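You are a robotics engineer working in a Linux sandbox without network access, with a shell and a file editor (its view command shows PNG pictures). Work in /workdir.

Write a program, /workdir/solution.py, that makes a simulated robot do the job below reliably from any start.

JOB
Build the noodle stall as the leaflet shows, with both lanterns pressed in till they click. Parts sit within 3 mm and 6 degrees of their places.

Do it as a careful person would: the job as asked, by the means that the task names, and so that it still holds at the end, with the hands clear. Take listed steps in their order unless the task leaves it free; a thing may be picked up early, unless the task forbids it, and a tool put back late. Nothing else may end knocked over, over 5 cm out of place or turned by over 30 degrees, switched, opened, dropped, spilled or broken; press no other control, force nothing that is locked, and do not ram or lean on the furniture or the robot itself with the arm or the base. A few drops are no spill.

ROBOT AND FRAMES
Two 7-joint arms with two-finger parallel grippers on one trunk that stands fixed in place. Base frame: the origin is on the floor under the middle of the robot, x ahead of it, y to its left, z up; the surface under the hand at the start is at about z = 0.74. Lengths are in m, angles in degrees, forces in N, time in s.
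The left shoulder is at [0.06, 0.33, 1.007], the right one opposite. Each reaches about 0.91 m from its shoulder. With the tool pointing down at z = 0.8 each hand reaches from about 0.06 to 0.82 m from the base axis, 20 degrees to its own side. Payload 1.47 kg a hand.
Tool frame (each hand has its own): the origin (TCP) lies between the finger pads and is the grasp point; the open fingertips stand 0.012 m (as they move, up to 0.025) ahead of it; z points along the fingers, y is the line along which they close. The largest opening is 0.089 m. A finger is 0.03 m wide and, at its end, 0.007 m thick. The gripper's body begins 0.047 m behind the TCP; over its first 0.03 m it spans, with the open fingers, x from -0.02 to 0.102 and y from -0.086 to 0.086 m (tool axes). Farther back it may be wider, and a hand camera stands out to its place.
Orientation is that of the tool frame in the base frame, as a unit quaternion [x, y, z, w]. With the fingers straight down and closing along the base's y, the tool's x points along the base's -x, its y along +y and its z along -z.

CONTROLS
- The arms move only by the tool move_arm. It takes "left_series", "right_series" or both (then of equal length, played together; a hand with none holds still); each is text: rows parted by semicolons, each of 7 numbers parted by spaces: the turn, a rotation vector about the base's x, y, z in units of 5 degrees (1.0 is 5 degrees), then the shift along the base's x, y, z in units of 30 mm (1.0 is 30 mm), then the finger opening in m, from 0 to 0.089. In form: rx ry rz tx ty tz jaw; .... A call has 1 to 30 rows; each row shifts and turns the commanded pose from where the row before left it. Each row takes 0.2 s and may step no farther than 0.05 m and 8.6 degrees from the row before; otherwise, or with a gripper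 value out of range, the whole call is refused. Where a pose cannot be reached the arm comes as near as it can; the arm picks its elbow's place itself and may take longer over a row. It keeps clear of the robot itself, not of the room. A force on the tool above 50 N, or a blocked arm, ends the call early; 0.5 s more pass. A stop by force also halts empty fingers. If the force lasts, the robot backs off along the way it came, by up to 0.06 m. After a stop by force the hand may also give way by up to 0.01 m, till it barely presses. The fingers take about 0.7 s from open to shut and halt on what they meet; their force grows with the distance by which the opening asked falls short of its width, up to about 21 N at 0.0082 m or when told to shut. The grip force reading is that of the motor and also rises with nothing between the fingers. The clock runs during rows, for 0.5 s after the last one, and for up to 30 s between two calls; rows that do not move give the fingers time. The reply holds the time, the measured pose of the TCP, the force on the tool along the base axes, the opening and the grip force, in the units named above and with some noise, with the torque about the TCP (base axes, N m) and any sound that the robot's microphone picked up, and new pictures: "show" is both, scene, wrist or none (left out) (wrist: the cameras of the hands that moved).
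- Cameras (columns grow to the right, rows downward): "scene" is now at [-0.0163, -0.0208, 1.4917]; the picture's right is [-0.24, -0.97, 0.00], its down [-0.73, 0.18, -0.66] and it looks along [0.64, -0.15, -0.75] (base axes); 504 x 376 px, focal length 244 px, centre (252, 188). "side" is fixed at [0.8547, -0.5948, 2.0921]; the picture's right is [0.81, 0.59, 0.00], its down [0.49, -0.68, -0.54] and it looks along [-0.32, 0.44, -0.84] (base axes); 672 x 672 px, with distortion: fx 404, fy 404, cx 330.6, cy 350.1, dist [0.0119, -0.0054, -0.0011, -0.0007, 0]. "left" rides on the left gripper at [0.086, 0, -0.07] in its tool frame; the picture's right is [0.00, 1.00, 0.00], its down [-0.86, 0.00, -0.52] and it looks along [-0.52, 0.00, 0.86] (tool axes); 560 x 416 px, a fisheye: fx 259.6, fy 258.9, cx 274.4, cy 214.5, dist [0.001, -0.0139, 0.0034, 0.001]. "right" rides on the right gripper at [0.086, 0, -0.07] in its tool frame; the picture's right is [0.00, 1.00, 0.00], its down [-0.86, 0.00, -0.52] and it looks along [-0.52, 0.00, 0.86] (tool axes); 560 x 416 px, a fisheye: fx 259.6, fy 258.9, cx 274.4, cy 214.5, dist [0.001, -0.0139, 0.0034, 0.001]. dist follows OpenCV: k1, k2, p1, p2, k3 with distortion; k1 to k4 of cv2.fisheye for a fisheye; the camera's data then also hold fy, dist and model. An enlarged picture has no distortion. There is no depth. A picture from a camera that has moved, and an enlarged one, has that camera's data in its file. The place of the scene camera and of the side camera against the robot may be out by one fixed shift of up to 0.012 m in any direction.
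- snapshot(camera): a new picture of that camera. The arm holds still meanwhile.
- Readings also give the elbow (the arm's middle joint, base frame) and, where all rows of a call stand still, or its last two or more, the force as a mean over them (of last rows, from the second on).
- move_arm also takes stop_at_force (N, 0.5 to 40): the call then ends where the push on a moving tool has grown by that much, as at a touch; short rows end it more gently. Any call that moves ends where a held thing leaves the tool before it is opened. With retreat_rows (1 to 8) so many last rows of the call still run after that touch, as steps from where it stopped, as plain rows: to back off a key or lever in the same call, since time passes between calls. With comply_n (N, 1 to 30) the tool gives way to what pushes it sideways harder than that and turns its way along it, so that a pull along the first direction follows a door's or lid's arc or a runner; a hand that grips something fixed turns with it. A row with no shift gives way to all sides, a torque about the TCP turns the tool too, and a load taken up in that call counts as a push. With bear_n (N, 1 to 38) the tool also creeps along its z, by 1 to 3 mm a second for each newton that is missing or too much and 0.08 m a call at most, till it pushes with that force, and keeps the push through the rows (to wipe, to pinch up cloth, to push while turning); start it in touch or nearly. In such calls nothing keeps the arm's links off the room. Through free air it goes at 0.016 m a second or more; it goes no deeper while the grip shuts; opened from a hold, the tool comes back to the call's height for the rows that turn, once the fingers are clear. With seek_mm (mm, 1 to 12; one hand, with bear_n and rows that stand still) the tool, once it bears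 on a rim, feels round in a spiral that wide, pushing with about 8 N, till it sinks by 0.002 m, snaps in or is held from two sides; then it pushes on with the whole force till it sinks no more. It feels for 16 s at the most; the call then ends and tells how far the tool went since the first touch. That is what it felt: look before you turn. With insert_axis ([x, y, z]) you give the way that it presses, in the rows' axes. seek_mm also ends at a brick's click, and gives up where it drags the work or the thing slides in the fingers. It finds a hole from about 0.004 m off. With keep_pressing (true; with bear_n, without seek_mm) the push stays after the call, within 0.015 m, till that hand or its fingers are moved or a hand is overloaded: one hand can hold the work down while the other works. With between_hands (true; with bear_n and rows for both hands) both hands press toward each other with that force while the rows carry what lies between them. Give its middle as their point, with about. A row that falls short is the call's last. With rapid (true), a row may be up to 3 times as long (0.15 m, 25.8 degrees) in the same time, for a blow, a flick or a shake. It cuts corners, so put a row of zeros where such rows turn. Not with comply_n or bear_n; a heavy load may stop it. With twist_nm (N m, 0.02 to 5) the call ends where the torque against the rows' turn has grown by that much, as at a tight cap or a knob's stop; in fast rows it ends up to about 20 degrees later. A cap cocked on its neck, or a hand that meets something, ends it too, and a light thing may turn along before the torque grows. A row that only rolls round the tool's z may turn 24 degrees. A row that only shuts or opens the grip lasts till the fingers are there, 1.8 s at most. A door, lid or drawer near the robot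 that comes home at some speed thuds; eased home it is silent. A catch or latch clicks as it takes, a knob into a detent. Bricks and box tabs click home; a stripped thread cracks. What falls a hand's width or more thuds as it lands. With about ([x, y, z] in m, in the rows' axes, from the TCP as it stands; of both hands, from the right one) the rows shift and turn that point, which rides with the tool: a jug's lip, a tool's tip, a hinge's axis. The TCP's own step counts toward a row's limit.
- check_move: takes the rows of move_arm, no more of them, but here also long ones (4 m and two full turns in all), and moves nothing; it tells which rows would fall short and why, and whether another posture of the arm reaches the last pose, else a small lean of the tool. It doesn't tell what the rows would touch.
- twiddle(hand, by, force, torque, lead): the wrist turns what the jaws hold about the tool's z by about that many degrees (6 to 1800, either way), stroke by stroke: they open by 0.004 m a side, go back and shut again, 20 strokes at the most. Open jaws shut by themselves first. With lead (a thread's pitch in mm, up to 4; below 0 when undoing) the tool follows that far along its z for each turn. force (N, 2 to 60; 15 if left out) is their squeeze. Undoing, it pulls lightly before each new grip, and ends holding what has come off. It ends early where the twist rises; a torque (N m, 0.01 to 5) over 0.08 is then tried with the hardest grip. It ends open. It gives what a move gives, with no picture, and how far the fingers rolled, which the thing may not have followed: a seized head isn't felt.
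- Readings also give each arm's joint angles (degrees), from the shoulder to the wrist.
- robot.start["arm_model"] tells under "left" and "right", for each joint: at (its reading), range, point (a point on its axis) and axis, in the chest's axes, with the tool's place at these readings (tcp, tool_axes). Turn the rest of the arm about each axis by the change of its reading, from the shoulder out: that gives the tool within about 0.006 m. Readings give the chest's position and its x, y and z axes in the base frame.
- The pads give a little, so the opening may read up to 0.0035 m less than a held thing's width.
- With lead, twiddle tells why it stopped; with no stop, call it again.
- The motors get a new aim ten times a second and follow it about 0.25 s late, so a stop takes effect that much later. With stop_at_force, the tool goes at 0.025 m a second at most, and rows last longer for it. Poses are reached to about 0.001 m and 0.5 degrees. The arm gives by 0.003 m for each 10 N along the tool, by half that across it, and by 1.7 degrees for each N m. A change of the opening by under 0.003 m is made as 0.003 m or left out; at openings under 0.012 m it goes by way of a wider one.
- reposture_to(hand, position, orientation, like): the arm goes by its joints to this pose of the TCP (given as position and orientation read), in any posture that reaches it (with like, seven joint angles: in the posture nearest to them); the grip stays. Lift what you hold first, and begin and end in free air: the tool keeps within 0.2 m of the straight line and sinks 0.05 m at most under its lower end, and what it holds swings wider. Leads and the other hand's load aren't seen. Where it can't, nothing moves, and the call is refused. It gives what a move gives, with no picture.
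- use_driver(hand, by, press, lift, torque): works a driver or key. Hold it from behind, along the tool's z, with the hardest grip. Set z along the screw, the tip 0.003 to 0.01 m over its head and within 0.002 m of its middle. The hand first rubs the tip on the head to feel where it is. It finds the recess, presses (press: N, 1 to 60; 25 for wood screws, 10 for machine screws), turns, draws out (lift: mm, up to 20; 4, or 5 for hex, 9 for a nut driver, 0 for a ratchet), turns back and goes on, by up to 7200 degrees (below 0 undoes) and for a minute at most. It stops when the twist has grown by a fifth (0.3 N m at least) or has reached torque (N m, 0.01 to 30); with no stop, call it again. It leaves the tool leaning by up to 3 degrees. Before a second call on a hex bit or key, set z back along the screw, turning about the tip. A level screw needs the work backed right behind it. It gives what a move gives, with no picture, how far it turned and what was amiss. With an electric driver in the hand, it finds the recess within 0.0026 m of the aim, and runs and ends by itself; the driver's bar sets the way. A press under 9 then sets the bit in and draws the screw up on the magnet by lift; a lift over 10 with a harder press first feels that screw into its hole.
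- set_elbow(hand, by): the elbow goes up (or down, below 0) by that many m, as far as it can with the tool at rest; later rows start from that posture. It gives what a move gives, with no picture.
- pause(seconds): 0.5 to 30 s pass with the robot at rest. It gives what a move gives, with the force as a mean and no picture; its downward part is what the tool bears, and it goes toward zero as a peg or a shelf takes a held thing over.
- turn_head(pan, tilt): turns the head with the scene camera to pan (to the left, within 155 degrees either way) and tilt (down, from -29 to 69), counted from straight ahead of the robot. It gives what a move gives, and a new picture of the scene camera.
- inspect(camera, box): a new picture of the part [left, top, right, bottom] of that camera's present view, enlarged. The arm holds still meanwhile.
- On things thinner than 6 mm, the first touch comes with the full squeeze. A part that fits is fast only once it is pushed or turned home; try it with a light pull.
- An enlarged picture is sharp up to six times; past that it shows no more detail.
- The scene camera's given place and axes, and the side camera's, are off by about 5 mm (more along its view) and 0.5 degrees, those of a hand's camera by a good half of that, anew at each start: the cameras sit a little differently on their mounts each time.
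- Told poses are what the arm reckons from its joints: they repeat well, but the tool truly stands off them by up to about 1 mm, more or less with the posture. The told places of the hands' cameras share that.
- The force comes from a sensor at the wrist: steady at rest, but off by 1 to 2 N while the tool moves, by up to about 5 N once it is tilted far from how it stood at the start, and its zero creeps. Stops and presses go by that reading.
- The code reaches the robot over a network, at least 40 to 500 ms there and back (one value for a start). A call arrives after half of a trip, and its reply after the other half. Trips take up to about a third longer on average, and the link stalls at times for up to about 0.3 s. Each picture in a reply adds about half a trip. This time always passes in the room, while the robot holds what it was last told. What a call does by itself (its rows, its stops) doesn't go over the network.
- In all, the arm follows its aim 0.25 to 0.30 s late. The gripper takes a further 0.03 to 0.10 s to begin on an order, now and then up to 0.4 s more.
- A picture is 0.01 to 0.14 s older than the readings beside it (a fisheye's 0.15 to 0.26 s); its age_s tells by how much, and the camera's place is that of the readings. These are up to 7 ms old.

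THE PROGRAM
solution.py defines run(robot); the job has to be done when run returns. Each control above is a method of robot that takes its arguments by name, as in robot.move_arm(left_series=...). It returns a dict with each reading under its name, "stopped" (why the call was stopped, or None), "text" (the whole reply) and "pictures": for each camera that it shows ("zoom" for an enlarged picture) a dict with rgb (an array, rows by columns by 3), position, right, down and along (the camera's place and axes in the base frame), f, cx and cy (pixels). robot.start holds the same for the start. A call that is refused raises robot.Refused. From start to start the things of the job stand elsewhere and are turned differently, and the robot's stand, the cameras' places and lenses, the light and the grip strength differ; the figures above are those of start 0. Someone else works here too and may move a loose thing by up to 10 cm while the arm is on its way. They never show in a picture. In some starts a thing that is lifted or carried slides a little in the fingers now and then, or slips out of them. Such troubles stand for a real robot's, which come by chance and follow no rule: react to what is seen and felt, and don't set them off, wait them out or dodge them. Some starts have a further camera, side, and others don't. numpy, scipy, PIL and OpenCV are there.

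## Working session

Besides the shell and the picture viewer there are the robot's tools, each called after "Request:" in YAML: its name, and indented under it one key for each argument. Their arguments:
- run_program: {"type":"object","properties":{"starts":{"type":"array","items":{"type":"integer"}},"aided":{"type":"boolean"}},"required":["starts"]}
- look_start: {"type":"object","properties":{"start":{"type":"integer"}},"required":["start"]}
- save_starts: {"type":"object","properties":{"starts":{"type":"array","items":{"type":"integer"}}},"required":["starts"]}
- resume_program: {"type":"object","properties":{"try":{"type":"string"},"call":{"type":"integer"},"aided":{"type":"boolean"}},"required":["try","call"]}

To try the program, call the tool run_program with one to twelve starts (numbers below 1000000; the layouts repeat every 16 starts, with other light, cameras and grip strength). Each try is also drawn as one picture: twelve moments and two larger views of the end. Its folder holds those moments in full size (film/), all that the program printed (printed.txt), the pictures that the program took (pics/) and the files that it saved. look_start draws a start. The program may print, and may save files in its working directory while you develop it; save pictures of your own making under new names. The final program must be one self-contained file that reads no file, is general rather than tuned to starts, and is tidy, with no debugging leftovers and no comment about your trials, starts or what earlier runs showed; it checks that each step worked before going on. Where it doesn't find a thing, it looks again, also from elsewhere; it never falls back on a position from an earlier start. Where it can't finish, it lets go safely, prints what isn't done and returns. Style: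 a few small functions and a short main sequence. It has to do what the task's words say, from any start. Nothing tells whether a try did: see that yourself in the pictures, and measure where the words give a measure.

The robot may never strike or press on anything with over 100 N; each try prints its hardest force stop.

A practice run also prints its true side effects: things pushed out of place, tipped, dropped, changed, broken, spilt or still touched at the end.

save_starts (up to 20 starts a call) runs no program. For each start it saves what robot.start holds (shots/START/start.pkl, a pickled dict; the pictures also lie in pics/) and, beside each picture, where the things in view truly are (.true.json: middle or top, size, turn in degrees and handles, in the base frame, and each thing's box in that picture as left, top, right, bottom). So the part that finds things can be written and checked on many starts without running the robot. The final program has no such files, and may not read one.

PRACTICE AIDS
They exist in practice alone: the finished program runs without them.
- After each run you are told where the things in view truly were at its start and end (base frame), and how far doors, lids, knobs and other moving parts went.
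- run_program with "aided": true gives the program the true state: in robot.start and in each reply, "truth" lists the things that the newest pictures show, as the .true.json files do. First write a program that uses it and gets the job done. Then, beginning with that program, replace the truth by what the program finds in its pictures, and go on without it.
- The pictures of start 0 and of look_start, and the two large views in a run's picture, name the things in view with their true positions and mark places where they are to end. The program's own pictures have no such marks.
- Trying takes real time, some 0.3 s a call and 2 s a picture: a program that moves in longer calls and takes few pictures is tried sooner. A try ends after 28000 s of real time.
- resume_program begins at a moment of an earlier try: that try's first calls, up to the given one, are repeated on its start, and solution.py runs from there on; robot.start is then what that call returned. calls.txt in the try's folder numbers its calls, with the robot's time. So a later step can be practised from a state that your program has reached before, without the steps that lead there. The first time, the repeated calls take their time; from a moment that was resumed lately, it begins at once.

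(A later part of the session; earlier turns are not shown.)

```bash
cd /workdir; cat src/g_job.py
```

```text
# ---------------------------------------------------------------- the job

def choose(bench, kind, goal):
    """The best next transfer toward getting a part of that kind to the goal, and the part that it moves."""
    loose = [part for part in bench.parts if part.goal is None]
    spare = [part for part in loose if part.kind is kind]
    for part in loose:
        if part.T is None or part.lost:
            bench.search(part)
    options = [(plan_direct(part, goal, bench.arms, bench.ground(part)), part) for part in spare]
    if all(move.cost > 12 for move, _ in options):
        options += [(plan_detour(part, goal, bench.arms, bench.base.T, bench.ground(part)), part) for part in spare]
    if all(move.cost > 35 for move, _ in options) and not kind.round:
        options += [(plan_handover(part, goal, bench.arms, bench.ground(part)), part) for part in spare]
    move, part = min(options, key=lambda option: option[0].cost)
    if move.arm:
        return move, part
    for other in blockers(bench, part, loose):
        place = bench.base.T @ next(place for sort, place in STEPS if sort is other.kind)
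        move = plan_detour(other, place, bench.arms, bench.base.T, bench.ground(other))
        if move.arm:
            return move, other
    move = plan_drag(part, bench.arms, bench.ground(part), bench.floor)
    if move.arm:
        return move, part
    part.lost = True
    raise Trouble(f"there is no way to grip the {kind.name}")


def can_grip(bench, part, without):
    """Whether a hand could take hold of the part if these things were not there."""
    start = Station(part.kind, part.T, makeshift_grips(part.kind), bench.ground(part, *without))
    return bool(plan_transfer(start, start, bench.arms).arm)


def blockers(bench, part, loose):
    """The loose parts that keep the hands from this one, nearest first."""
    near = sorted(loose, key=lambda other: norm(other.corners - part.hub, axis=1).min())[:7]
    near = [other for other in near if other is not part]
    if not can_grip(bench, part, near):
        return []
    for other in near[::-1]:
        rest = [each for each in near if each is not other]
        near = rest if can_grip(bench, part, rest) else near
    return near


def approach(bench, kind, goal):
    """Bring the open hand over the part to take next and make sure of it. Returns the part and its transfer."""
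    for again in range(6):
        move, part = choose(bench, kind, goal)
        arm, before, least = move.arm, part.T, 0.5 - 0.03 * again if again or part.kind.round else 0.78
        if arm.twisted():
            bench.park(arm)
        arm.jaw = LOOKING_JAW
        part.failed_takes.append((arm, move.here))
        bench.travel(arm, raised(move.here, bench.headroom(arm, move.here, 45)), [move.here])
        view, others = arm.look(part.corners), bench.things(part)
        twins = [(part.overturned(), SPOTTED)] if part.kind.twin and part.T[2, 2] < 0.9 else []
        if measure(part, [view], others, (STEADY, RESTING), rivals=twins) < least:
            part.T, part.lost = before, True
        elif twins and upside_down(part, view, others):
            part.T = part.overturned()
        elif max(map(norm, part.error(before))) < 6:
            return part, move._replace(here=part.T @ inv(before) @ move.here)
        part.failed_takes.pop()
    raise Trouble(f"the {kind.name} does not stay in its place")


def take(part, move):
    """Grip the part as planned, and lift it. For one that lies flat or low, the fingertips first feel for the floor."""
    arm, here, flat = move.arm, move.here, not part.kind.round and abs(part.T[2, 0]) > 0.9
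    low = move.grip.width < 14 and carry(here, fingertip(move.grip.width) * Z)[2] < part.corners[:, 2].min() + 7
    if flat and abs(here[2, 1]) < 0.05:
        here = pose(here[:3, 3], swing(here[:3, 1], here[:3, 1] * (1, 1, 0))) @ pose(turn=rotvec(here))
    way, gap = (here[:3, 2], 25) if abs(here[2, 1]) > 0.3 else (-Z, 15)
    entry, arm.jaw = pose(-gap * way) @ here, move.grip.opening
    arm.settle(raised(entry, max(arm.T[2, 3] - entry[2, 3], 5)), 0.6)

    def left():
        return dot((here - arm.T)[:3, 3], way)

    if arm.lower(arm.aim[2, 3] - entry[2, 3], 6, 5) or arm.lower(left() + 10 * (flat or low), 5, 2, way):
        if left() > 2.5:
            raise Trouble(f"the fingers met something on the way to the {part.kind.name}")
        arm.move(pose(-max(1.5, fingertip(move.grip.width) - fingertip(arm.jaw) + 0.5) * way) @ arm.aim)
    clasp(part, move._replace(here=here))
    part.origin = part.T
    part.failed_takes.clear()
    arm.move(raised(arm.aim, 25), 4)


def clasp(part, move):
    """Shut the hand, which has come to its pose round the part, and see that it has hold of it."""
    arm, width, offset = move.arm, move.grip.width, inv(move.arm.T) @ move.here
    if abs(offset[1, 3]) > 2.5:
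        raise Trouble(f"the hand does not get to the {part.kind.name}")
    arm.grip(max(width - part.kind.squeeze, 0))
    if not max(arm.jaw + 2, width - 3.5 if move.final else 0) < arm.width < width + 2:
        part.lost = True
        raise Trouble(f"the fingers missed the {part.kind.name}")
    arm.load, arm.span = part, arm.width
    arm.hold = arm.first_hold = pose(offset[:3, 3] * (1, 0, 1), rotvec(offset) * Y) @ inv(move.here) @ part.T


def drag(part, move):
    """Set the shut fingers lightly on the part, and draw it along."""
    arm, part.lost = move.arm, True
    arm.grip(0)
    arm.settle(raised(move.here, 10), 0.6)
    if arm.lower(15, 3, 1):
        shift = (move.there - move.here)[:3, 3] * (1, 1, 0)
        arm.move(raised(arm.aim, -1.5))
        arm.lower(norm(shift), 10, 3, unit(shift))
    arm.move(raised(arm.aim, 30), 6)


def hand_over(bench, move):
    """Hold the part out, and let the other hand take it."""
    giver, taker, grip, part = move.arm, move.relay.arm, move.relay.grip, move.arm.load
    bench.travel(giver, move.there)
    taker.jaw, ground = LOOKING_JAW, bench.ground()
    waits = part.T @ grip.pose @ pose(np.outer(range(-60, -200, -20), Z))
    if not bench.steer(taker, waits[np.argmax(ground.rise(taker, waits, taker.outline()) < 0)], [move.relay.here]):
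        raise Trouble(f"the {taker.side} hand cannot come to the other")
    try:
        taker.move(waits[0])
        measure(part, [giver.look(part.corners)], [taker.hand()], (HELD, SLID), giver.T)
        giver.hold = inv(giver.T) @ part.T
        if measure(part, [taker.look(part.corners)], [giver.hand()], [(4, 4, 4, 1.5, 1.5, 1.5)]) < 0.4:
            raise Trouble(f"the {part.kind.name} is not to be seen in the hand")
        T, taker.jaw = part.T @ grip.pose, grip.opening + 6
        taker.settle(T @ pose(-30 * Z), 0.6)
        if taker.lower(30, 4, 3, T[:3, 2]):
            raise Trouble(f"the fingers met something on the way to the {part.kind.name}")
        clasp(part, move.relay._replace(here=T))
        x, y, _ = carry(part.origin, part.kind.hub)
        giver.load, part.origin = None, pose((x, y, bench.floor(None)), rotvec(move.relay.there @ taker.hold))
    finally:
        holder, free = (taker, giver) if taker.load else (giver, taker)
        free.grip(min(free.width + 2 * GAP, WIDEST_JAW))
        free.move(free.aim @ pose(-90 * Z), 8)
        bench.park(free)
        bench.busy = holder


def adapt(bench, kind, seat, views):
    """The seat, moved along with the parts that bear it as the pictures show them."""
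    bearers = [part for part in bench.parts if part.kind is kind.bearer and part.goal is not None and part.kind.bearer]
    meant, found = [], []
    for part in bearers:
        seen = Thing(part.kind, part.T)
        if fit(seen, views, bench.things(part), STEADY) > 0.6 and seen.sits(part.goal):
            part.T = seen.T
        marks = part.kind.hub + np.outer(PAIR, 50 * Y)
        meant.append(carry(part.aligned(part.goal), marks))
        found.append(carry(part.T, marks))
    if not bearers:
        return seat
    meant, found = np.concatenate(meant), np.concatenate(found)
    a, b = ((points - points.mean(0))[:, :2] @ (1, 1j) for points in (meant, found))
    return pose(found.mean(0), np.angle(np.vdot(a, b), deg=True) * Z) @ pose(-meant.mean(0)) @ seat


def sight(bench, arm, seat, enough=0.78):
    """Measure how the part lies in the hand and where its seat is. Returns that seat."""
    part = arm.load
    views = bench.watch(arm, np.r_[part.corners, carry(seat, part.shape.corners)])
    rivals = [(raised(part.T, -slip), SLID) for slip in (7, 14, 21)] + [(arm.T @ arm.first_hold, HELD)]
    if measure(part, views, bench.things(part), (HELD, SLID, SLID * (2, 1, 2, 1, 2, 1)), arm.T, rivals, enough) < 0.5:
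        raise Trouble(f"the {part.kind.name} is not to be seen in the hand")
    arm.hold = inv(arm.T) @ part.T
    return adapt(bench, part.kind, seat, views)


def push_home(arm, T):
    """From just over the seat, take the tool down to this pose. Returns whether the part went in."""
    kind = arm.load.kind

    def height():
        return arm.T[2, 3] - T[2, 3]

    if not arm.descend(raised(T, kind.sink + 5), 3):
        return False
    arm.settle(arm.aim)
    if kind.bearer is POST and not (arm.dab(5) and arm.dab(7)):
        return False
    arm.lower(height() + 4, 6, 1)
    if arm.jaw:
        arm.grip(0)
    if height() > (3 if kind is LANTERN else 1.5):
        arm.press(7)
    if not kind.bearer and height() > kind.sink - 2.5:
        arm.seek(3, 6)
    if kind is LANTERN:
        return height() < 6.5 and (arm.press(20) or arm.press(28) or height() < 0.8)
    return height() < 2.5


def insert(bench, arm, seat):
    """Put the held part into its seat. A card goes in by the corner under the hand's camera first."""
    part, kind, sink = arm.load, arm.load.kind, arm.load.kind.sink
    T, lead = seat @ inv(arm.hold), -kind.lead * np.sign(arm.hold[0, 1]) * X
    bench.travel(arm, raised(T, bench.headroom(arm, T, sink + 15)), [T])
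    for aside in (0, 0, -0.6, 0.6, -1.2, 1.2, -0.3, 0.3):
        T = sight(bench, arm, seat) @ pose(aside * X, lead) @ inv(arm.hold)
        if arm.aim[2, 3] - T[2, 3] > sink + 25:
            if not arm.descend(raised(T, sink + 15), 5):
                raise Trouble(f"the {part.kind.name} met something over its place")
            T = sight(bench, arm, seat) @ pose(aside * X, lead) @ inv(arm.hold)
        if push_home(arm, T) and (kind is LANTERN or part.sits(sight(bench, arm, seat, 0.6))):
            return
        arm.move(raised(arm.aim, max(T[2, 3] + sink + 8 - arm.T[2, 3], 8)), 3)
    raise Trouble(f"the {part.kind.name} does not go in")


def let_go(bench, arm):
    """Open the hand and take it up clear of the part. The tall wall is first stood upright between loose fingers."""
    kind, arm.load, opening = arm.load.kind, None, min(max(arm.span + 2 * GAP, 16), WIDEST_JAW)
    arm.grip(opening)
    if kind is MENU:
        arm.grip(arm.span + 2)
        arm.grip(opening)
    arm.move(raised(arm.aim, 20), 4)
    arm.move(raised(arm.aim, bench.headroom(arm, arm.aim, 20)))
    arm.grip(LOOKING_JAW)


def set_down(bench, arm, T):
    """Put the held part down on the mat, with the tool in about this pose."""
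    bench.travel(arm, raised(T, bench.headroom(arm, T, 20)), [T])
    arm.settle(arm.aim, 0.8)
    arm.lower(arm.T[2, 3] - T[2, 3] - 4, 6, 5) or arm.lower(16, 4, 1)
    arm.load.lost = True
    let_go(bench, arm)


def put_back(bench, arm):
    """Put the held part down where it came from or, if the arm cannot get there, on a free place."""
    for T in islice(plan_put_back(arm, bench.base.T, bench.ground(arm.load)), 6):
        with suppress(Trouble):
            set_down(bench, arm, T)
        if not arm.load:
            return
    raise DeadEnd(f"there is no place to put the {arm.load.kind.name} down")


def back_off(bench):
    """After a mishap: take the working hand straight up, and rid it of what it holds."""
    arm = bench.busy
    if arm:
        arm.aim = arm.T
        if not arm.load and arm.width > arm.jaw + 1.5:
            arm.grip(min(max(arm.width + 6, 16), WIDEST_JAW))
        arm.follow(steps_to(arm.aim, raised(arm.aim, bench.headroom(arm, arm.aim, 30)), 6))
        if arm.load:
            put_back(bench, arm)


def advance(bench, kind, goal):
    """Make one move toward getting a part of that kind to the goal. Returns whether one sits there now."""
    part, move = approach(bench, kind, goal)
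    if not move.grip:
        drag(part, move)
        return False
    take(part, move)
    if move.relay:
        hand_over(bench, move)
        move = move.relay
    arm = move.arm
    if not move.final:
        part.detours += 1
        set_down(bench, arm, move.there)
        return False
    part.failed_puts.append((arm, move.there))
    insert(bench, arm, Thing(kind, move.there @ arm.hold).aligned(goal))
    let_go(bench, arm)
    part.lost = fit(part, bench.watch(arm, part.corners), bench.things(part), STEADY) < 0.5
    if kind is LANTERN or not part.lost and part.sits(goal):
        part.T, part.goal, part.lost = part.T if kind.bearer else part.aligned(goal), goal, False
    return part.goal is goal


def build_in(bench, kind, goal):
    for _ in range(12):
        try:
            if advance(bench, kind, goal):
                return
        except Trouble as trouble:
            print(f"Trying again: {trouble}.")
            back_off(bench)
    raise DeadEnd(f"the {kind.name} could not be put in")


def prepare(bench):
    bench.find_base()
    bench.find_leaflet()
    for rank, arm in enumerate(sorted(bench.arms, key=lambda arm: norm(arm.shoulder - bench.base.hub))):
        bench.calibrate(arm, rank == 0)
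    bench.survey()


def unfinished(bench):
    """The leaflet's steps that are still to do."""
    steps = [(kind, goal if bench.base.T is None else bench.base.T @ goal) for kind, goal in STEPS]
    return [(kind, goal) for kind, goal in steps
            if not any(part.kind is kind and np.array_equal(part.goal, goal) for part in bench.parts)]


def build(bench):
    for kind, goal in unfinished(bench):
        build_in(bench, kind, goal)


def withdraw(bench):
    """Lay down what is still held, and take the working hand away from the stall."""
    with suppress(Trouble, DeadEnd):
        back_off(bench)
    with suppress(Trouble):
        if bench.busy:
            bench.park(bench.busy)


def run(robot):
    bench = Bench(robot)
    try:
        prepare(bench)
        build(bench)
    except (Trouble, DeadEnd, robot.Refused) as reason:
        print(f"Stopping: {reason}.")
    withdraw(bench)
    missing = [kind.name for kind, _ in unfinished(bench)]
    print(f"Not put in: {', '.join(missing)}." if missing else "The stall is built.")
```

```bash
cd /workdir; sed -n 28,70p src/e_plan.py; cat dev/debug.py; cat dev/rep.py; cat dev/fits.py; cat dev/tf.py; cat dev/resume.py
```

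```text
        self.level, self.maps = level, {}
        for before, margin in zip((0,) + self.MARGINS, self.MARGINS):
            form = cv2.MORPH_ELLIPSE if margin < 20 else cv2.MORPH_RECT
            heights = cv2.dilate(heights, cv2.getStructuringElement(form, (2 * (margin - before) + 1,) * 2))
            self.maps[margin] = heights

    def overlap(self, points, margin):
        """How far each set of points must rise to clear everything within that margin sideways."""
        i, j = np.moveaxis((points[..., :2] - self.CORNER + 0.5).clip(0, self.SIZE - 1).astype(int), -1, 0)
        return (self.maps[margin][i, j] - points[..., 2]).max(-1)

    def has_room(self, shape, T):
        return np.mean(self.overlap(carry(T, shape.skin)[:, None], 2) > 5) < 0.15

    def lay(self, shape, T):
        """The pose in which something laid down like this comes to rest, tilted by what lies under it."""
        middle = carry(T, shape.skin.mean(0))
        tilts = np.multiply.outer(range(0, 40, 3), carry(spins(range(0, 360, 15)), X)).reshape(-1, 3)
        poses = pose(middle, tilts) @ pose(-middle) @ T
        lifts = self.overlap(carry(poses, shape.outline), 2)
        return raised(poses[lifts.argmin()], lifts.min())

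    def arm_overlap(self, arm, poses):
        wrist, elbow = arm.posture(poses)[2:]
        return self.overlap(np.stack([wrist + share * (elbow - wrist) for share in (0, 0.2, 0.4)], -2), 55) + 60

    def crowding(self, arm, poses, hand):
        """A cost for how near the hand comes to things at these poses (inf: it touches)."""
        points = carry(poses, hand.shape.outline)
        costs = [np.where(self.overlap(points, margin) > -gap, cost, 0)
                 for margin, gap, cost in ((2, 1.5, np.inf), (5, 2, 3), (9, 4, 1), (55, -800, np.inf))]
        return sum(costs) + np.where(self.arm_overlap(arm, poses) > 0, np.inf, 0)

    def rise(self, arm, poses, points):
        """How far these poses must rise for the hand and its load to pass freely."""
        return np.maximum(self.overlap(carry(poses, points), 16) + 14, self.arm_overlap(arm, poses))


def sweep(start, end, whole_turns, bulge, power):
    """Tool poses from start to end, turning about the vertical by so many whole turns more.

    The higher the power, the more upright the tool is on the way.
    """
# ======================================================= DEVELOPMENT ONLY
import pickle, time, traceback, base64
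np.set_printoptions(precision=2, suppress=True, linewidth=200)
_LOG = dict(views=[], fits=[], finds=[], states=[]); _S = dict(clock=0, t0=time.time(), bench=None, depth=0, zoom=0, calls=0)
_F = []
def _say(*a):
    if not _F: _F.append(open('debug.txt', 'w'))
    print(f"[{_S['clock']:.0f}|{_S['calls']}]", *a, file=_F[0], flush=True)
def _rel(T):
    B = _S['bench'].base.T
    T = T if B is None else inv(B) @ T
    return f"{T[:3,3].round(1)} tilt {min(angle(T[:3,2],Z),angle(T[:3,2],-Z)):.1f} yaw {np.degrees(np.arctan2(T[1,0],T[0,0])):.1f}"
def _off(part, goal):
    G = part.aligned(goal); return f"foot {(part.T - G)[:3, 3]} rot {rotvec(part.T @ inv(G))}"
def _wrap(owner, name):
    def deco(f):
        old = owner[name] if isinstance(owner, dict) else getattr(owner, name)
        new = lambda *a, **k: f(old, *a, **k)
        owner.__setitem__(name, new) if isinstance(owner, dict) else setattr(owner, name, new)
    return deco
_G = globals()
class _Abort(BaseException): pass
class _Proxy:
    def __init__(s, r): s.r, s.start, s.Refused = r, r.start, r.Refused
    def __getattr__(s, n):
        def call(**k):
            _S['calls'] += 1
            if _S['clock'] > 2300: raise _Abort
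            try: reply = getattr(s.r, n)(**k)
            except s.Refused as e: _S['text'] = f'REFUSED {e}'; _say('  REFUSED', n, str(e)[:150]); raise
            _S['clock'] = reply.get('clock', _S['clock']); _S['text'] = reply['text']; return reply
        return call
def _state(things): return [(t.kind.name, t.T.copy()) for t in things if t.T is not None]
def _slim(p): return {k: (v.shape if k == 'rgb' else np.asarray(v).tolist()) for k, v in p.items()}
def _fat(p): return dict(p, rgb=np.zeros(p['rgb']))
def _dump(b):
    arms = [{k: (_slim(v) if k == 'lens' else b.parts.index(v) if k == 'load' and v else v) for k, v in vars(a).items() if k not in ('robot', 'reply')} for a in b.arms]
    return pickle.dumps(dict(arms=arms, busy=b.busy and b.busy.side, head=(_slim(b.head.lens), b.head.drift), base=b.base.T, leaflet=b.leaflet.T, parts=[(p.T, p.goal, p.lost) for p in b.parts], origins=[p.origin for p in b.parts], calls=_S['calls']))
def _restore(robot, data):
    d = pickle.loads(data); b = Bench.__new__(Bench); b.head, b.arms = Head.__new__(Head), []; vars(b.head).update(robot=robot, lens=_fat(d['head'][0]), drift=d['head'][1])
    b.base, b.leaflet, b.parts = Thing(BASE, d['base']), Thing(LEAFLET, d['leaflet']), [Thing(k) for k, _ in PACKED]
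    for p, (T, goal, *lost) in zip(b.parts, d['parts']): p.T, p.goal, p.lost = T, goal, any(lost)
    for p, T in zip(b.parts, d.get('origins', ())): p.origin = T
    for a in d['arms']:
        arm = Arm.__new__(Arm); arm.bias = a['force']; arm.first_hold = a.get('hold'); arm.span = a['width']; arm.joints = np.array([0, 0, 0, 0, 0, 90, 0]); arm.turn_sign = 1 if a['side'] == 'right' else -1; vars(arm).update(a, robot=robot, lens=_fat(a['lens']), load=None if a['load'] is None else b.parts[a['load']]); b.arms.append(arm)
    b.busy = next((a for a in b.arms if a.side == d['busy']), None); _S.update(bench=b, calls=d['calls']); return b
def _mark(label, *extra): _LOG['states'].append((_S['calls'], label, _dump(_S['bench']), extra))
@_wrap(Bench, '__init__')
def _(old, s, robot): _S['bench'] = s; old(s, robot)
@_wrap(Arm, 'read')
def _(old, s, reply):
    old(s, reply); s.reply = reply
    extra = [l for l in reply['text'].split('\n') if not l.startswith(('clock', 'left_', 'right_', 'chest', 'head', 'stopped')) and 'joints allow' not in l]
    if reply['stopped'] and 'as was asked' not in reply['stopped'] or extra: _say('    !', (reply['stopped'] or '').split('hand): ')[-1][:110], '|', ' / '.join(extra)[:200])
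@_wrap(Arm, 'follow')
def _(old, s, path, **k):
    ok = old(s, path, **k); d = (s.T - path[-1])[:3, 3]
    if ok and not k and norm(d) > 1.8: _say('      off by', d, s.reply[s.side + '_joint angles'])
    if not ok and not k: _say('    follow failed', s.side, 'want', _rel(path[-1]), 'at', _rel(s.T), s.reply[s.side + '_joint angles'], s.force)
    return ok
@_wrap(Arm, 'reaches')
def _(old, s, path):
    r = old(s, path)
    if not r and _S.get('nr') != _S['calls'] - 1: _say('      no reach', _S.get('text', '').replace('\n', ' ')[:150])
    if not r: _S['nr'] = _S['calls']
    return r
@_wrap(Bench, 'travel')
def _(old, s, arm, *a):
    old(s, arm, *a); j = np.array(arm.reply[arm.side + '_joint angles'])
    if arm.load or abs(j[[0, 2, 4]]).max() > 110 or j[5] < 15: _say('      joints', arm.side, j.round())
@_wrap(Arm, 'lift_elbow')
def _(old, s):
    T = s.T; j = s.reply[s.side + '_joint angles'] if hasattr(s, 'reply') else 0; old(s)
    if norm((s.T - T)[:3, 3]) > 1.5 or T is not s.T and 'reach' in s.text: _say('      elbow moved tool', (s.T - T)[:3, 3], j, s.reply[s.side + '_joint angles'])
@_wrap(Arm, 'lower')
def _(old, s, distance, force, *a):
    z = s.T[2, 3]; r = old(s, distance, force, *a)
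    if r or s.load: _say(f'    lower {distance:.1f} F{force}: went {z - s.T[2, 3]:.1f} hit {r} f {s.force}', s.load and _rel(s.load.T) or '')
    return r
@_wrap(Arm, 'seek')
def _(old, s, *a):
    T = s.T; r = old(s, *a); _say('    seek', a, 'went', (s.T - T)[:3, 3], 'f', s.force, s.load and _rel(s.load.T) or ''); return r
@_wrap(Arm, 'press')
def _(old, s, *a):
    T = s.T; r = old(s, *a); _say('    press', a, 'went', (s.T - T)[:3, 3], 'f', s.force, s.load and _rel(s.load.T) or ''); return r
@_wrap(Arm, 'relax')
def _(old, s, *a):
    T, f = s.T, s.force; r = old(s, *a)
    if s.T is not T: _say('      relax from f', f, 'went', (s.T - T)[:3, 3], rotvec(s.T @ inv(T)))
@_wrap(Arm, 'grip')
def _(old, s, w):
    old(s, w)
    if w < s.width - 1.5 or w == 0: _say('    shut', s.side, f'{s.width:.1f}', _rel(s.T), 'roll', round(s.roll), 'f', s.force)
@_wrap(Arm, 'correct')
def _(old, s, change):
    T = _S['bench'].base.T; old(s, change); d = (change @ T - T)[:3, 3]
    if norm(d) > 1.5: _say('    corrected', s.side, d, rotvec(change))
@_wrap(_G, 'enlarge')
def _(old, robot, camera, *a):
    p = old(robot, camera, *a); p['n'] = _S['zoom']; p['call'] = _S['calls']; _S['zoom'] += 1; return p
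@_wrap(View, '__init__')
def _(old, s, picture, *a):
    old(s, picture, *a); s.n = picture.get('n')
    b = _S['bench']; arm = b.busy or b.arms[0]
    _LOG['views'].append(dict(picture={k: v for k, v in picture.items() if k != 'rgb'}, camera=s.T, tool=arm.T, width=[round(arm.width)]))
@_wrap(_G, 'fit')
def _(old, thing, views, others, spread, *a, **k):
    T0 = thing.T.copy(); cams = [v.T.copy() for v in views]; r = old(thing, views, others, spread, *a, **k)
    if not _S['depth']:
        _LOG['fits'].append(dict(kind=thing.kind.name, T0=T0, T=thing.T.copy(), views=[v.n for v in views], cams=cams, others=_state(others), spread=spread, a=a, k=k, r=r))
        d = carry(thing.T, thing.kind.hub) - carry(T0, thing.kind.hub)
        if r < 0.62 or thing.kind is not BASE and (norm(d) > 0.6 or norm(rotvec(thing.T @ inv(T0))) > 1.2):
            _say(f"  fit#{len(_LOG['fits'])-1}", thing.kind.name, [v.n for v in views], f"{r:.2f}", 'moved', d.round(1), rotvec(thing.T @ inv(T0)).round(1))
    return r
@_wrap(Bench, 'find')
def _(old, s, thing, views, *a):
    others = _state(s.things(thing)); _S['depth'] += 1
    try: r = old(s, thing, views, *a)
    finally: _S['depth'] -= 1
    _LOG['finds'].append(dict(kind=thing.kind.name, T=thing.T, views=[v.n for v in views], others=others))
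    _say(f"  find#{len(_LOG['finds'])-1}", thing.kind.name, views[-1].n, r and _rel(thing.T)); return r
@_wrap(_G, 'best_fit')
def _(old, *a):
    _S['depth'] += 1
    try: return old(*a)
    finally: _S['depth'] -= 1
@_wrap(Bench, 'calibrate')
def _(old, s, arm, *a):
    old(s, arm, *a); _say('calibrated', arm.side, arm.correction[:3, 3], rotvec(arm.correction), 'base', s.base.T[:3, 3], rotvec(s.base.T))
@_wrap(_G, 'build_in')
def _(old, b, kind, goal):
    _say('STEP', kind.name, _rel(goal)); _mark('step')
    try: old(b, kind, goal)
    except DeadEnd as e:
        _say('  DEADEND', e); print('DEADEND', e)
        if b.busy and b.busy.load or not _G.get('_GO_ON'): raise
        _S['skipped'] = _S.get('skipped', 0) + 1
        if _S['skipped'] > 2: raise
    for part in b.parts:
        if part.goal is goal: _say('  DONE', kind.name, _off(Thing(kind, _LOG['fits'][-1]['T']), goal))
@_wrap(_G, 'insert')
def _(old, b, arm, seat, *a):
    _mark('insert', seat); return old(b, arm, seat, *a)
@_wrap(_G, 'back_off')
def _(old, b, *a):
    old(b, *a); _mark('mishap')
@_wrap(_G, 'choose')
def _(old, *a):
    t = time.time(); m, part = old(*a)
    if m.cost > 9 or not m.final: _say('  plan', part.kind.name, _rel(part.T), f'cost {m.cost:.1f} final {m.final} {time.time() - t:.0f}s')
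    return m, part
@_wrap(Arm, 'untwist')
def _(old, s):
    j = s.joints; old(s); _say('      untwist', s.side, j.round(), s.joints.round())
@_wrap(_G, 'sight')
def _(old, b, arm, seat, *a):
    r = old(b, arm, seat, *a); _say('  sight', _off(arm.load, r), '| seat', (r - seat)[:3, 3] if arm.load.kind.bearer else ''); return r
@_wrap(Trouble, '__init__')
def _(old, s, *a):
    old(s, *a); _say('  TROUBLE', *a); _S['troubles'] = _S.get('troubles', 0) + 1
    if _S['troubles'] > 7: raise _Abort
@_wrap(_G, 'run')
def _(old, robot):
    try: (_G.get('_resumed') or old)(_Proxy(robot))
    except (Trouble, DeadEnd) as e: print("ENDED", e)
    except _Abort: print("ABORTED")
    except Exception: print(traceback.format_exc()[-900:])
    finally:
        _LOG['end'] = _state(_S['bench'].things()) if _S['bench'].base.T is not None else []
        pickle.dump(_LOG, open('log.pkl', 'wb')); _say('end', f"{time.time()-_S['t0']:.0f}s real")
import sys,glob,pickle,time,re; sys.path.insert(0,'/workdir/dev')
import prog as P; from prog import *; from show import *
from PIL import Image
np.set_printoptions(precision=2,suppress=True,linewidth=200)
PL=[(465,-152),(365,-52),(415,-2),(315,-52),(415,-152),(265,-202),(365,-152),(415,-102),(415,-102),(365,-102),(265,-202),(365,-202),(365,-152),(415,-152),(315,-102),(415,-52)]
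KINDS={k.name:k for k in vars(P).values() if isinstance(k,Kind)}; KINDS['base']=BASE; KINDS['hand']=gripper(10,10)
class R: pass
class Run:
    def __init__(s,name):
        s.dir=sorted(glob.glob(f'/workdir/runs/*{name}'))[-1]; s.log=pickle.load(open(s.dir+'/log.pkl','rb')); s.start=int(s.dir.split('start')[-1])
        s.files=sorted(glob.glob(s.dir+'/pics/*zoom.png'),key=lambda f:int(re.findall(r'(\d+)_zoom',f)[0])); s.v={v['picture']['n']:v for v in s.log['views']}; s.files=s.files[len(s.files)-len(s.v):]
        s.true=pose((*(np.array(PL[s.start%16])+(210.2,-4.7)),767))
    def view(s,n,corr=None):
        v=s.v[n]; p=dict(v['picture'],rgb=np.array(Image.open(s.files[n]).convert('RGB')))
        w=v['width'][0] if v['width'] else 60
        return View(p,v['camera'] if 'camera' in v else camera_pose(p)@v['correction'],[Thing(gripper(w,w),v['tool'])] if v['tool'] is not None else [])
    def things(s,L): return [Thing(KINDS[n],T) for n,T in L]
    def fit(s,i):
        f=s.log['fits'][i]; views=[s.view(n) for n in f['views']]
        for v,c in zip(views,f['cams']): v.T=c
        return f,Thing(KINDS[f['kind']],f['T0']),views,s.things(f['others'])
# fits.py RUN cols i j k ...: overlays of the last view of these fits (append v for all views, z for a crop on the part)
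from rep import *
r=Run(sys.argv[1]); ims=[]
for a in sys.argv[3:]:
    f,t,views,others=r.fit(int(re.sub(r'\D','',a))); t.T=f['T']
    for v in (views if 'v' in a else views[-1:]):
        im=overlay(P,v,[t]+[o for o in others if o.kind is BASE and 'b' in a],others+[t],f"{a} {f['kind']} {f['r']:.2f}",gamma=0.6)
        ims.append(im)
sheet(ims,int(sys.argv[2]),sc=float(__import__('os').environ.get('SC',1)))
# tf.py RUN CALL find-indices: repeat these searches offline from the marked state
import sys,time; sys.path.insert(0,'/workdir/dev')
from rep import *
import st
r=Run(sys.argv[1]); b0,_,_=st.load(*(sys.argv[2].split(':')[0],int(sys.argv[2].split(':')[1])) if ':' in sys.argv[2] else (sys.argv[1],int(sys.argv[2])))
b=Bench.__new__(Bench); b.arms=b0.arms; b.base=Thing(BASE,b0.base.T); b.leaflet=Thing(LEAFLET,b0.leaflet.T); b.parts=[]
for p in b0.parts:
    q=Thing(KINDS[p.kind.name],p.T); q.origin,q.lost,q.goal=p.origin,p.lost,p.goal; b.parts.append(q)
part=next(p for p in b.parts if p.lost); T0=part.T; ims=[]
for i in sys.argv[3:]:
    f=r.log['finds'][int(i)]; views=[r.view(n) for n in f['views']]; part.T=T0; t=time.time()
    ok=b.find(part,views); others=b.things(part)
    print(i,f['views'],ok and (st._rel(part.T),round(fit(Thing(part.kind,part.T),views,others,STEADY),2),colour_fill(part.shape,part.T[None],views,[b.colours(v,others) for v in views])),f'{time.time()-t:.0f}s')
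    ims.append(overlay(P,views[-1],[part],others,i))
sheet(ims,4,sc=0.8)
if len(sys.argv)==4: sheet([overlay(P,v,[part,b.leaflet],[],i) for v in views]+[LUT[b.colours(v,others)] for v in views],len(views),sc=0.8)
# usage: resume.py RUN CALL [script]: builds solution.py to go on from the state marked at that call
import sys,glob,pickle,base64,subprocess
d=sorted(glob.glob(f'/workdir/runs/*{sys.argv[1]}'))[-1]; L=pickle.load(open(d+'/log.pkl','rb'))
c,label,data,extra=[s for s in L['states'] if s[0]==int(sys.argv[2])][-1]
body=open(f'/workdir/dev/{sys.argv[3]}.py').read() if len(sys.argv)>3 else '''
def _go(b, label, extra):
    if label == 'insert':
        part = b.busy.load; goal = min((b.base.T @ g for k, g in STEPS if k is part.kind), key=lambda g: norm(g[:3, 3] - extra[0][:3, 3])); insert(b, b.busy, Thing(part.kind, extra[0]).aligned(goal)); let_go(b, b.busy); part.goal = goal
    build(b)
'''
open('/workdir/dev/_r.py','w').write(body+f"\ndef _resumed(robot):\n    _go(_restore(robot, base64.b64decode({base64.b64encode(data)!r})), {label!r}, pickle.loads(base64.b64decode({base64.b64encode(pickle.dumps(extra))!r})))\n")
subprocess.run(['python3','/workdir/dev/build.py','debug','_r'],check=True); print(d.split('/')[-1],c,label)
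```

```bash
cd /workdir; grep -v "stops so far\|REFUSED" runs/050_start99/debug.txt | cut -c1-170 | sed -n '60,190p'
```

```text
[332|182]   DONE stool foot [ 0.56 -0.29  0.79] rot [-0.31 -0.5   0.01]
[332|182] STEP stool [-87. -46. -12.] tilt 0.0 yaw -0.0
[332|182]   plan stool [-108.3 -421.6  -20.5] tilt 78.3 yaw -134.5 cost 18.3 final False 14s
[346|184]       off by [ 1.28 -1.55 -0.75] [-25.9, 2.4, -1.3, 143.3, -1.9, 34.1, -106.1]
[346|185]   fit#54 stool [60] 0.63 moved [-1.4 -0.5  0.2] [0.1 0.3 0.7]
[346|185]   fit#56 stool [60] 0.63 moved [-1.4 -0.5  0.1] [0.2 1.3 0.5]
[354|189]     shut right 23.7 [-115.3 -456.8    4.1] tilt 1.9 yaw 81.4 roll -106 f [-0.3  0.1  0.2]
[363|192]       joints right [-17.  -1.  46. 150.   6.  32.  76.]
[367|195]     lower 16.3 F6: went 17.2 hit False f [-0.5  0.2 -0.2] [-129.1 -118.2   -7.2] tilt 77.4 yaw 95.1
[370|196]     lower 16.0 F4: went 6.8 hit True f [-0.2  0.3  0.8] [-128.8 -117.9  -13.9] tilt 77.6 yaw 95.0
[380|204]   find#10 stool 61 [-127.1 -116.6  -12.6] tilt 77.9 yaw 95.7
[380|204]   plan stool [-127.1 -116.6  -12.6] tilt 77.9 yaw 95.7 cost 11.6 final True 13s
[388|208]   fit#58 stool [62] 0.74 moved [ 0.3 -0.1  1. ] [ 0.   0.1 -0.8]
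[388|208]   fit#60 stool [62] 0.74 moved [ 0.3 -0.1  1.1] [ 1.1 -1.3 -1.1]
[395|212]     shut right 23.7 [-152.9  -83.7   16. ] tilt 37.9 yaw -51.8 roll 123 f [-0.8 -0.1  0.9]
[408|216]       joints right [-13.   0.  55. 147. -77.  33. -56.]
[408|220]   fit#65 stool [63, 64, 65, 66] 0.81 moved [ 1.6 -1.  -0.5] [ 1.2  1.1 -0.1]
[408|220]   sight foot [ 1.44  0.62 35.49] rot [ 1.02  1.06 -0.1 ] | seat 
[412|222]     lower 19.1 F6: went 19.5 hit False f [-1.1  0.3  1.1] [-86.9 -45.6   5.2] tilt 0.2 yaw -22.9
[421|227]     lower 20.4 F6: went 16.0 hit True f [-1.6  0.1  1.8] [-87.  -46.  -11.6] tilt 0.1 yaw -22.9
[421|231]   fit#70 stool [67, 68, 69, 70] 0.82 moved [-1.1  0.9  0.3] [-0.6 -1.3 -0.1]
[421|231]   sight foot [-0.58  0.33  0.71] rot [-0.46 -1.36  0.07] | seat 
[428|239]   fit#75 stool [71, 72, 73, 74] 0.86 moved [ 1.3 -0.5  0. ] [0.3 1.3 0.1]
[428|239]   DONE stool foot [-0.1   0.02  0.73] rot [-0.15 -0.03 -0.08]
[428|239] STEP menu wall [ 48.   0. -12.] tilt 0.0 yaw -0.0
[436|241]       off by [ 0.59  0.16 -2.12] [22.5, 48.2, 52.0, 78.2, -35.5, 61.8, -14.9]
[437|243]   fit#76 menu wall [75] 0.83 moved [ 1.   0.  -0.6] [ 2.  -0.3 -0.1]
[437|243]   fit#78 menu wall [75] 0.88 moved [ 0.8 -2.5 -0.1] [ 0.7  0.8 -0.1]
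[448|246]   find#11 menu wall 76 [-113.6  301.6  -18.4] tilt 0.4 yaw -0.0
[452|249]   fit#80 menu wall [77] 0.90 moved [ 0.4 -1.2 -0. ] [-1.1 -0.1 -0.1]
[459|253]     shut right 3.9 [-114.5  299.3   88.6] tilt 8.8 yaw 89.9 roll -21 f [-0.2  0.1  0.4]
[467|256]       joints right [ -4.  26.  33. 102.  -6.  51. -60.]
[467|260]   fit#85 menu wall [78, 79, 80, 81] 0.78 moved [ 0.4  0.6 -1.2] [ 1.2 -0.6 -0.4]
[467|260]   sight foot [-0.42  1.78 26.82] rot [ 1.   -0.48 -0.06] | seat 
[472|262]     lower 9.0 F6: went 8.9 hit False f [-0.3 -0.1  0.1] [46.5  0.2  5.8] tilt 1.4 yaw -0.2
[476|266]       off by [-2.04  0.46  1.3 ] [-1.5, 27.5, 31.8, 100.7, -8.9, 52.6, -57.7]
[481|267]     lower 21.8 F6: went 16.9 hit True f [0.4 0.  1. ] [ 48.6  -0.1 -11.1] tilt 1.1 yaw -0.2
[481|271]   sight foot [ 0.59 -0.29  1.28] rot [-1.05 -0.14  0.19] | seat 
[490|281]   fit#95 menu wall [86, 87, 88, 89] 0.86 moved [-0.6 -1.4 -1.2] [ 0.9 -0.3 -0.2]
[490|281]   DONE menu wall foot [ 0.39 -0.22  0.05] rot [-0.18 -0.4   0.  ]
[490|281] STEP window wall [  5. -80. -12.] tilt 0.0 yaw 90.0
[497|284]   fit#96 window wall [90] 0.92 moved [-0.1 -0.4 -1.3] [ 0.7  0.1 -0. ]
[504|288]     shut right 3.9 [-163.4  249.3   58.9] tilt 0.9 yaw 89.9 roll -16 f [-0.3  0.   0.4]
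[512|291]       joints right [  9.   8.  14. 110.  -2.  62.  24.]
[512|295]   fit#101 window wall [91, 92, 93, 94] 0.86 moved [1.8 0.8 1. ] [-0.2  0.9 -0.1]
[512|295]   sight foot [  1.24  -0.33 122.5 ] rot [-0.1   0.37 -0.4 ] | seat 
[519|297]     lower 95.6 F6: went 96.3 hit False f [-0.4  0.1  0.2] [  6.  -81.3  14.6] tilt 2.1 yaw -90.2
[519|301]   fit#106 window wall [95, 96, 97, 98] 0.63 moved [-0.2  0.1  1.4] [ 0.3 -0.2  0. ]
[519|301]   fit#108 window wall [97, 98] 0.92 moved [-0.3 -0.2 -6.6] [ 0.3 -0.1  0.3]
[519|301]   fit#110 window wall [97, 98] 0.92 moved [-0.3 -0.2 -6.6] [ 0.3 -0.1  0.3]
[519|301]   fit#114 window wall [97, 98] 0.92 moved [-0.2 -0.2  7.4] [ 0.4 -0.1  0.2]
[519|301]   fit#116 window wall [97, 98] 0.79 moved [-0.9  0.2 -0.6] [ 0.5 -0.   0. ]
[519|301]   fit#118 window wall [97, 98] 0.92 moved [ 1.6  0.6 -5.6] [ 0.3  0.8 -0.2]
[519|301]   fit#119 window wall [95, 96, 97, 98] 0.72 moved [-0.3  0.5  0.1] [ 0.3  0.  -0.2]
[519|301]   sight foot [ 1.28 -0.78 20.2 ] rot [ 0.3   1.84 -0.16] | seat 
[524|303]     lower 3.6 F6: went 3.8 hit False f [-0.3 -0.3  0.5] [  6.4 -81.4   4.6] tilt 1.8 yaw -90.2
[533|308]     lower 21.0 F6: went 15.7 hit True f [-0.4  0.8  1. ] [  5.2 -79.7 -10.7] tilt 2.1 yaw -90.2
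[533|312]   sight foot [ 0.26 -0.    1.28] rot [-0.01  1.93 -0.3 ] | seat 
[538|314]       off by [ 0.88 -1.2  -1.07] [9.9, 16.5, 12.8, 115.1, -4.1, 50.1, 24.5]
[540|320]   fit#128 window wall [103, 104, 105, 106] 0.88 moved [-2.5  0.1 -1.1] [ 0.1 -1.8  0.2]
[540|320]   DONE window wall foot [-0.11  0.21  0.12] rot [ 0.08  0.14 -0.08]
[540|320] STEP window wall [  5.  80. -12.] tilt 0.0 yaw 90.0
[548|323]   fit#129 window wall [107] 0.89 moved [ 0.3 -0.3 -1. ] [ 1.1 -0.1  0.1]
[548|323]   fit#130 window wall [107] 0.93 moved [-0.  -0.4 -1.6] [ 0.1  0.  -0. ]
[556|328]     shut right 3.9 [-163.   347.8   56.6] tilt 11.4 yaw 90.4 roll -16 f [-0.2 -0.2  0. ]
[564|331]       joints right [ 29.  17.  11. 100. -12.  56.  46.]
[564|335]   fit#134 window wall [108, 109, 110, 111] 0.88 moved [1.6 0.3 1.7] [-0.1  1.3  0.1]
[564|335]   sight foot [ -1.67   0.36 123.79] rot [0.23 1.38 0.06] | seat 
[572|337]     lower 96.9 F6: went 96.0 hit False f [-0.5  0.1  0.7] [ 4.8 80.3 15.5] tilt 2.4 yaw -90.0
[572|341]   sight foot [ 0.09  0.17 27.88] rot [-0.16  2.47 -0.96] | seat 
[576|343]     lower 10.4 F6: went 10.4 hit False f [-0.2  0.2  0.4] [ 4.7 80.1  5.7] tilt 2.5 yaw -90.0
[583|348]     lower 20.7 F6: went 3.1 hit True f [-0.4 -0.2  0.2] [ 6.7 81.1  1.6] tilt 1.9 yaw -89.9
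[587|351]       relax from f [-1.4 -0.2  6.8] went [-1.1 -1.9 -1.3] [ 0.01  0.47 -0.11]
[587|351]     press (7,) went [-1.7 -1.5 -1.9] f [-0.3 -0.2  0.1] [ 4.8 79.3 -0.3] tilt 2.0 yaw -90.0
[600|352]     !  | the right tool went since the first touch: [-0.0035, -0.0092, -0.0004]
[603|355]       relax from f [ 1.8 -1.3  4.4] went [0.  0.1 0. ] [-0.1   0.12 -0.12]
[603|355]     seek (3, 6) went [ -3.51  -8.48 -10.81] f [1.3 0.1 1.1] [  2.   71.  -11.1] tilt 1.5 yaw -92.9
[603|357]   fit#141 base [116, 117] 0.34 moved [-3.7 -2.7 -0.2] [ 0.   0.  -1.2]
[603|358]     corrected left [ 4.01  6.14 -1.14] [-0.07  0.01  1.16]
[603|359]   fit#144 window wall [116, 117, 118, 119] 0.56 moved [ 1.8  0.3 -1.3] [-0.  -5.5 -0.5]
[603|359]   fit#145 window wall [116, 117, 118, 119] 0.59 moved [ 0.3 -0.  -0.4] [-0.1 -1.1 -0.1]
[603|359]   fit#146 window wall [118, 119] 0.72 moved [ 6.   0.4 -4. ] [ 0.8 -0.3  3.4]
[603|359]   fit#147 window wall [116, 117, 118, 119] 0.57 moved [-0.7 -0.2 -0. ] [ 0.1  0.7 -3.7]
[603|359]   fit#148 window wall [118, 119] 0.71 moved [ 6.   0.3 -4. ] [ 0.8 -0.3  3.4]
[603|359]   fit#149 window wall [116, 117, 118, 119] 0.57 moved [-0.7 -0.2 -0. ] [ 0.   0.7 -3.7]
[603|359]   fit#150 window wall [118, 119] 0.74 moved [ 6.5 -0.4  2.6] [ 0.5 -0.4  3.6]
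[603|359]   fit#151 window wall [116, 117, 118, 119] 0.62 moved [-1.2  0.4 -0.1] [-1.  -0.2 -4. ]
[603|359]   fit#152 window wall [118, 119] 0.67 moved [ 6.2 -0.2 -5.6] [-0.2 -0.7  3.6]
[603|359]   fit#153 window wall [116, 117, 118, 119] 0.63 moved [-1.   0.2  0.2] [-0.5  0.6 -4.1]
[603|359]   fit#154 window wall [118, 119] 0.70 moved [ 6.4 -0.6  1.2] [ 0.1 -0.6  3.7]
[603|359]   fit#155 window wall [116, 117, 118, 119] 0.61 moved [-1.3  0.6  0.3] [-0.7  0.5 -4.1]
[603|359]   fit#156 window wall [118, 119] 0.71 moved [ 7.8  0.7 -1.9] [0.5 1.  2.7]
[603|359]   fit#157 window wall [116, 117, 118, 119] 0.58 moved [-0.8  0.2  0. ] [-0.2  0.6 -3.7]
[603|359]   sight foot [ 7.09 -8.97 -0.46] rot [ 0.19 -5.23 -3.43] | seat 
[608|362]   fit#158 base [120, 121] 0.43 moved [-5.  -6.8 -0.7] [-0.   0.  -0.8]
[608|363]   fit#159 base [122] 0.41 moved [1.8 1.7 0.1] [-0.1 -0.  -0.5]
[608|364]   fit#161 window wall [120, 121, 123] 0.66 moved [-1.6  0.2  0.3] [ 0.3  1.  -0.1]
[608|364]   fit#162 window wall [120, 121, 123] 0.68 moved [-0.7 -0.2 -0.9] [-0.3 -0.4  0.6]
[608|364]   fit#163 window wall [121, 123] 0.72 moved [-5.   0.4 -0.1] [ 1.6 11.2  0.6]
[608|364]   fit#165 window wall [121, 123] 0.71 moved [-5.1  0.4  1.2] [ 1.4 10.   0.6]
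[608|364]   fit#167 window wall [121, 123] 0.70 moved [-5.3  0.4  8.8] [ 1.5 10.   0.6]
[608|364]   fit#169 window wall [121, 123] 0.62 moved [-4.6  0.3  4.8] [0.1 0.1 0.7]
[608|364]   fit#170 window wall [120, 121, 123] 0.72 moved [-1.   0.1  1.7] [0.2 1.3 0. ]
[608|364]   fit#171 window wall [121, 123] 0.65 moved [-2.9  0.4  0.6] [0.8 5.2 0.6]
[608|364]   fit#172 window wall [120, 121, 123] 0.74 moved [-0.8  0.   0.3] [-0.  -0.7  0. ]
[608|364]   fit#173 window wall [121, 123] 0.63 moved [-1.2  1.3 -1.6] [ 0.1 -0.8 -0.4]
[608|364]   sight foot [-12.69  -7.69  17.91] rot [ 1.4   6.98 -2.9 ] | seat 
[613|366]     lower 1.5 F6: went 0.8 hit False f [-0.1  0.   0.4] [ 3.6 80.1  5.3] tilt 2.8 yaw -90.4
[618|369]     lower 21.2 F6: went 4.9 hit True f [-0.9 -0.2  1.3] [ 5.4 80.1  0.3] tilt 2.4 yaw -89.9
[623|373]       relax from f [-1.6 -0.6  7.5] went [-1.1 -0.4  0.2] [-0.1  -0.   -0.13]
[623|373]     press (7,) went [-0.5 -0.2 -0. ] f [0.1 0.3 1.3] [ 4.1 79.9  0.4] tilt 3.0 yaw -89.8
[641|374]     !  | the right tool went since the first touch: [0.0006, -0.0038, -0.0001]
[644|377]       relax from f [0.7 1.2 5.8] went [-1.8  0.1 -0.2] [-0.11  0.12  0.91]
[644|377]     seek (3, 6) went [-1.   -3.6  -0.61] f [-0.8 -0.3  0.9] [ 3.1 76.1 -0.2] tilt 3.0 yaw -89.8
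[645|380]   fit#175 base [124, 125] 0.29 moved [-4.6 -3.8 -0.5] [-0.  -0.  -0.2]
[645|382]   fit#178 window wall [124, 125, 126, 127] 0.57 moved [-0.7 -0.4 -1.1] [-0.1  1.6 -0.3]
[645|382]   fit#179 window wall [124, 125, 126, 127] 0.61 moved [-0.7 -0.1 -1. ] [0.1 1.1 0.2]
[645|382]   fit#180 window wall [126, 127] 0.78 moved [ 8.5  1.7 -0.7] [ 0.6 -4.7  2.9]
[645|382]   fit#181 window wall [124, 125, 126, 127] 0.54 moved [-0.6  0.6  0.5] [ 0.4  0.  -1. ]
[645|382]   fit#182 window wall [126, 127] 0.77 moved [ 8.5  1.7 -0.9] [ 0.1 -5.   3. ]
[645|382]   fit#183 window wall [124, 125, 126, 127] 0.54 moved [ 0.6 -0.9 -0.9] [-1.8 -0.7 -0.3]
[645|382]   fit#184 window wall [126, 127] 0.79 moved [8.4 1.8 6.1] [ 0.1 -5.   3. ]
[645|382]   fit#185 window wall [124, 125, 126, 127] 0.53 moved [ 0.6 -0.8 -0.9] [-2.  -0.7 -0.5]
[645|382]   fit#186 window wall [126, 127] 0.70 moved [ 8.8  1.9 -1.6] [ 2.4 -4.1  2.6]
[645|382]   fit#187 window wall [124, 125, 126, 127] 0.55 moved [ 0.7 -1.7 -0.8] [ 0.   0.3 -1.4]
[645|382]   fit#188 window wall [126, 127] 0.70 moved [8.8 1.9 5.3] [ 2.  -4.2  2.7]
[645|382]   fit#189 window wall [124, 125, 126, 127] 0.41 moved [ 0.3 -0.2 -0.3] [-1.6 -0.6  0.3]
[645|382]   fit#190 window wall [126, 127] 0.76 moved [ 6.8  2.7 -0.4] [1.  1.4 2.1]
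[645|382]   fit#191 window wall [124, 125, 126, 127] 0.52 moved [ 0.4 -0.4 -0.4] [-0.4 -0.   0.5]
[645|382]   sight foot [-5.79 -4.01 18.03] rot [-0.01  5.48  0.07] | seat 
[651|384]     lower 0.8 F6: went 1.1 hit False f [-0.2  0.1  0.6] [ 5.3 80.2  4.7] tilt 2.5 yaw -89.8
```

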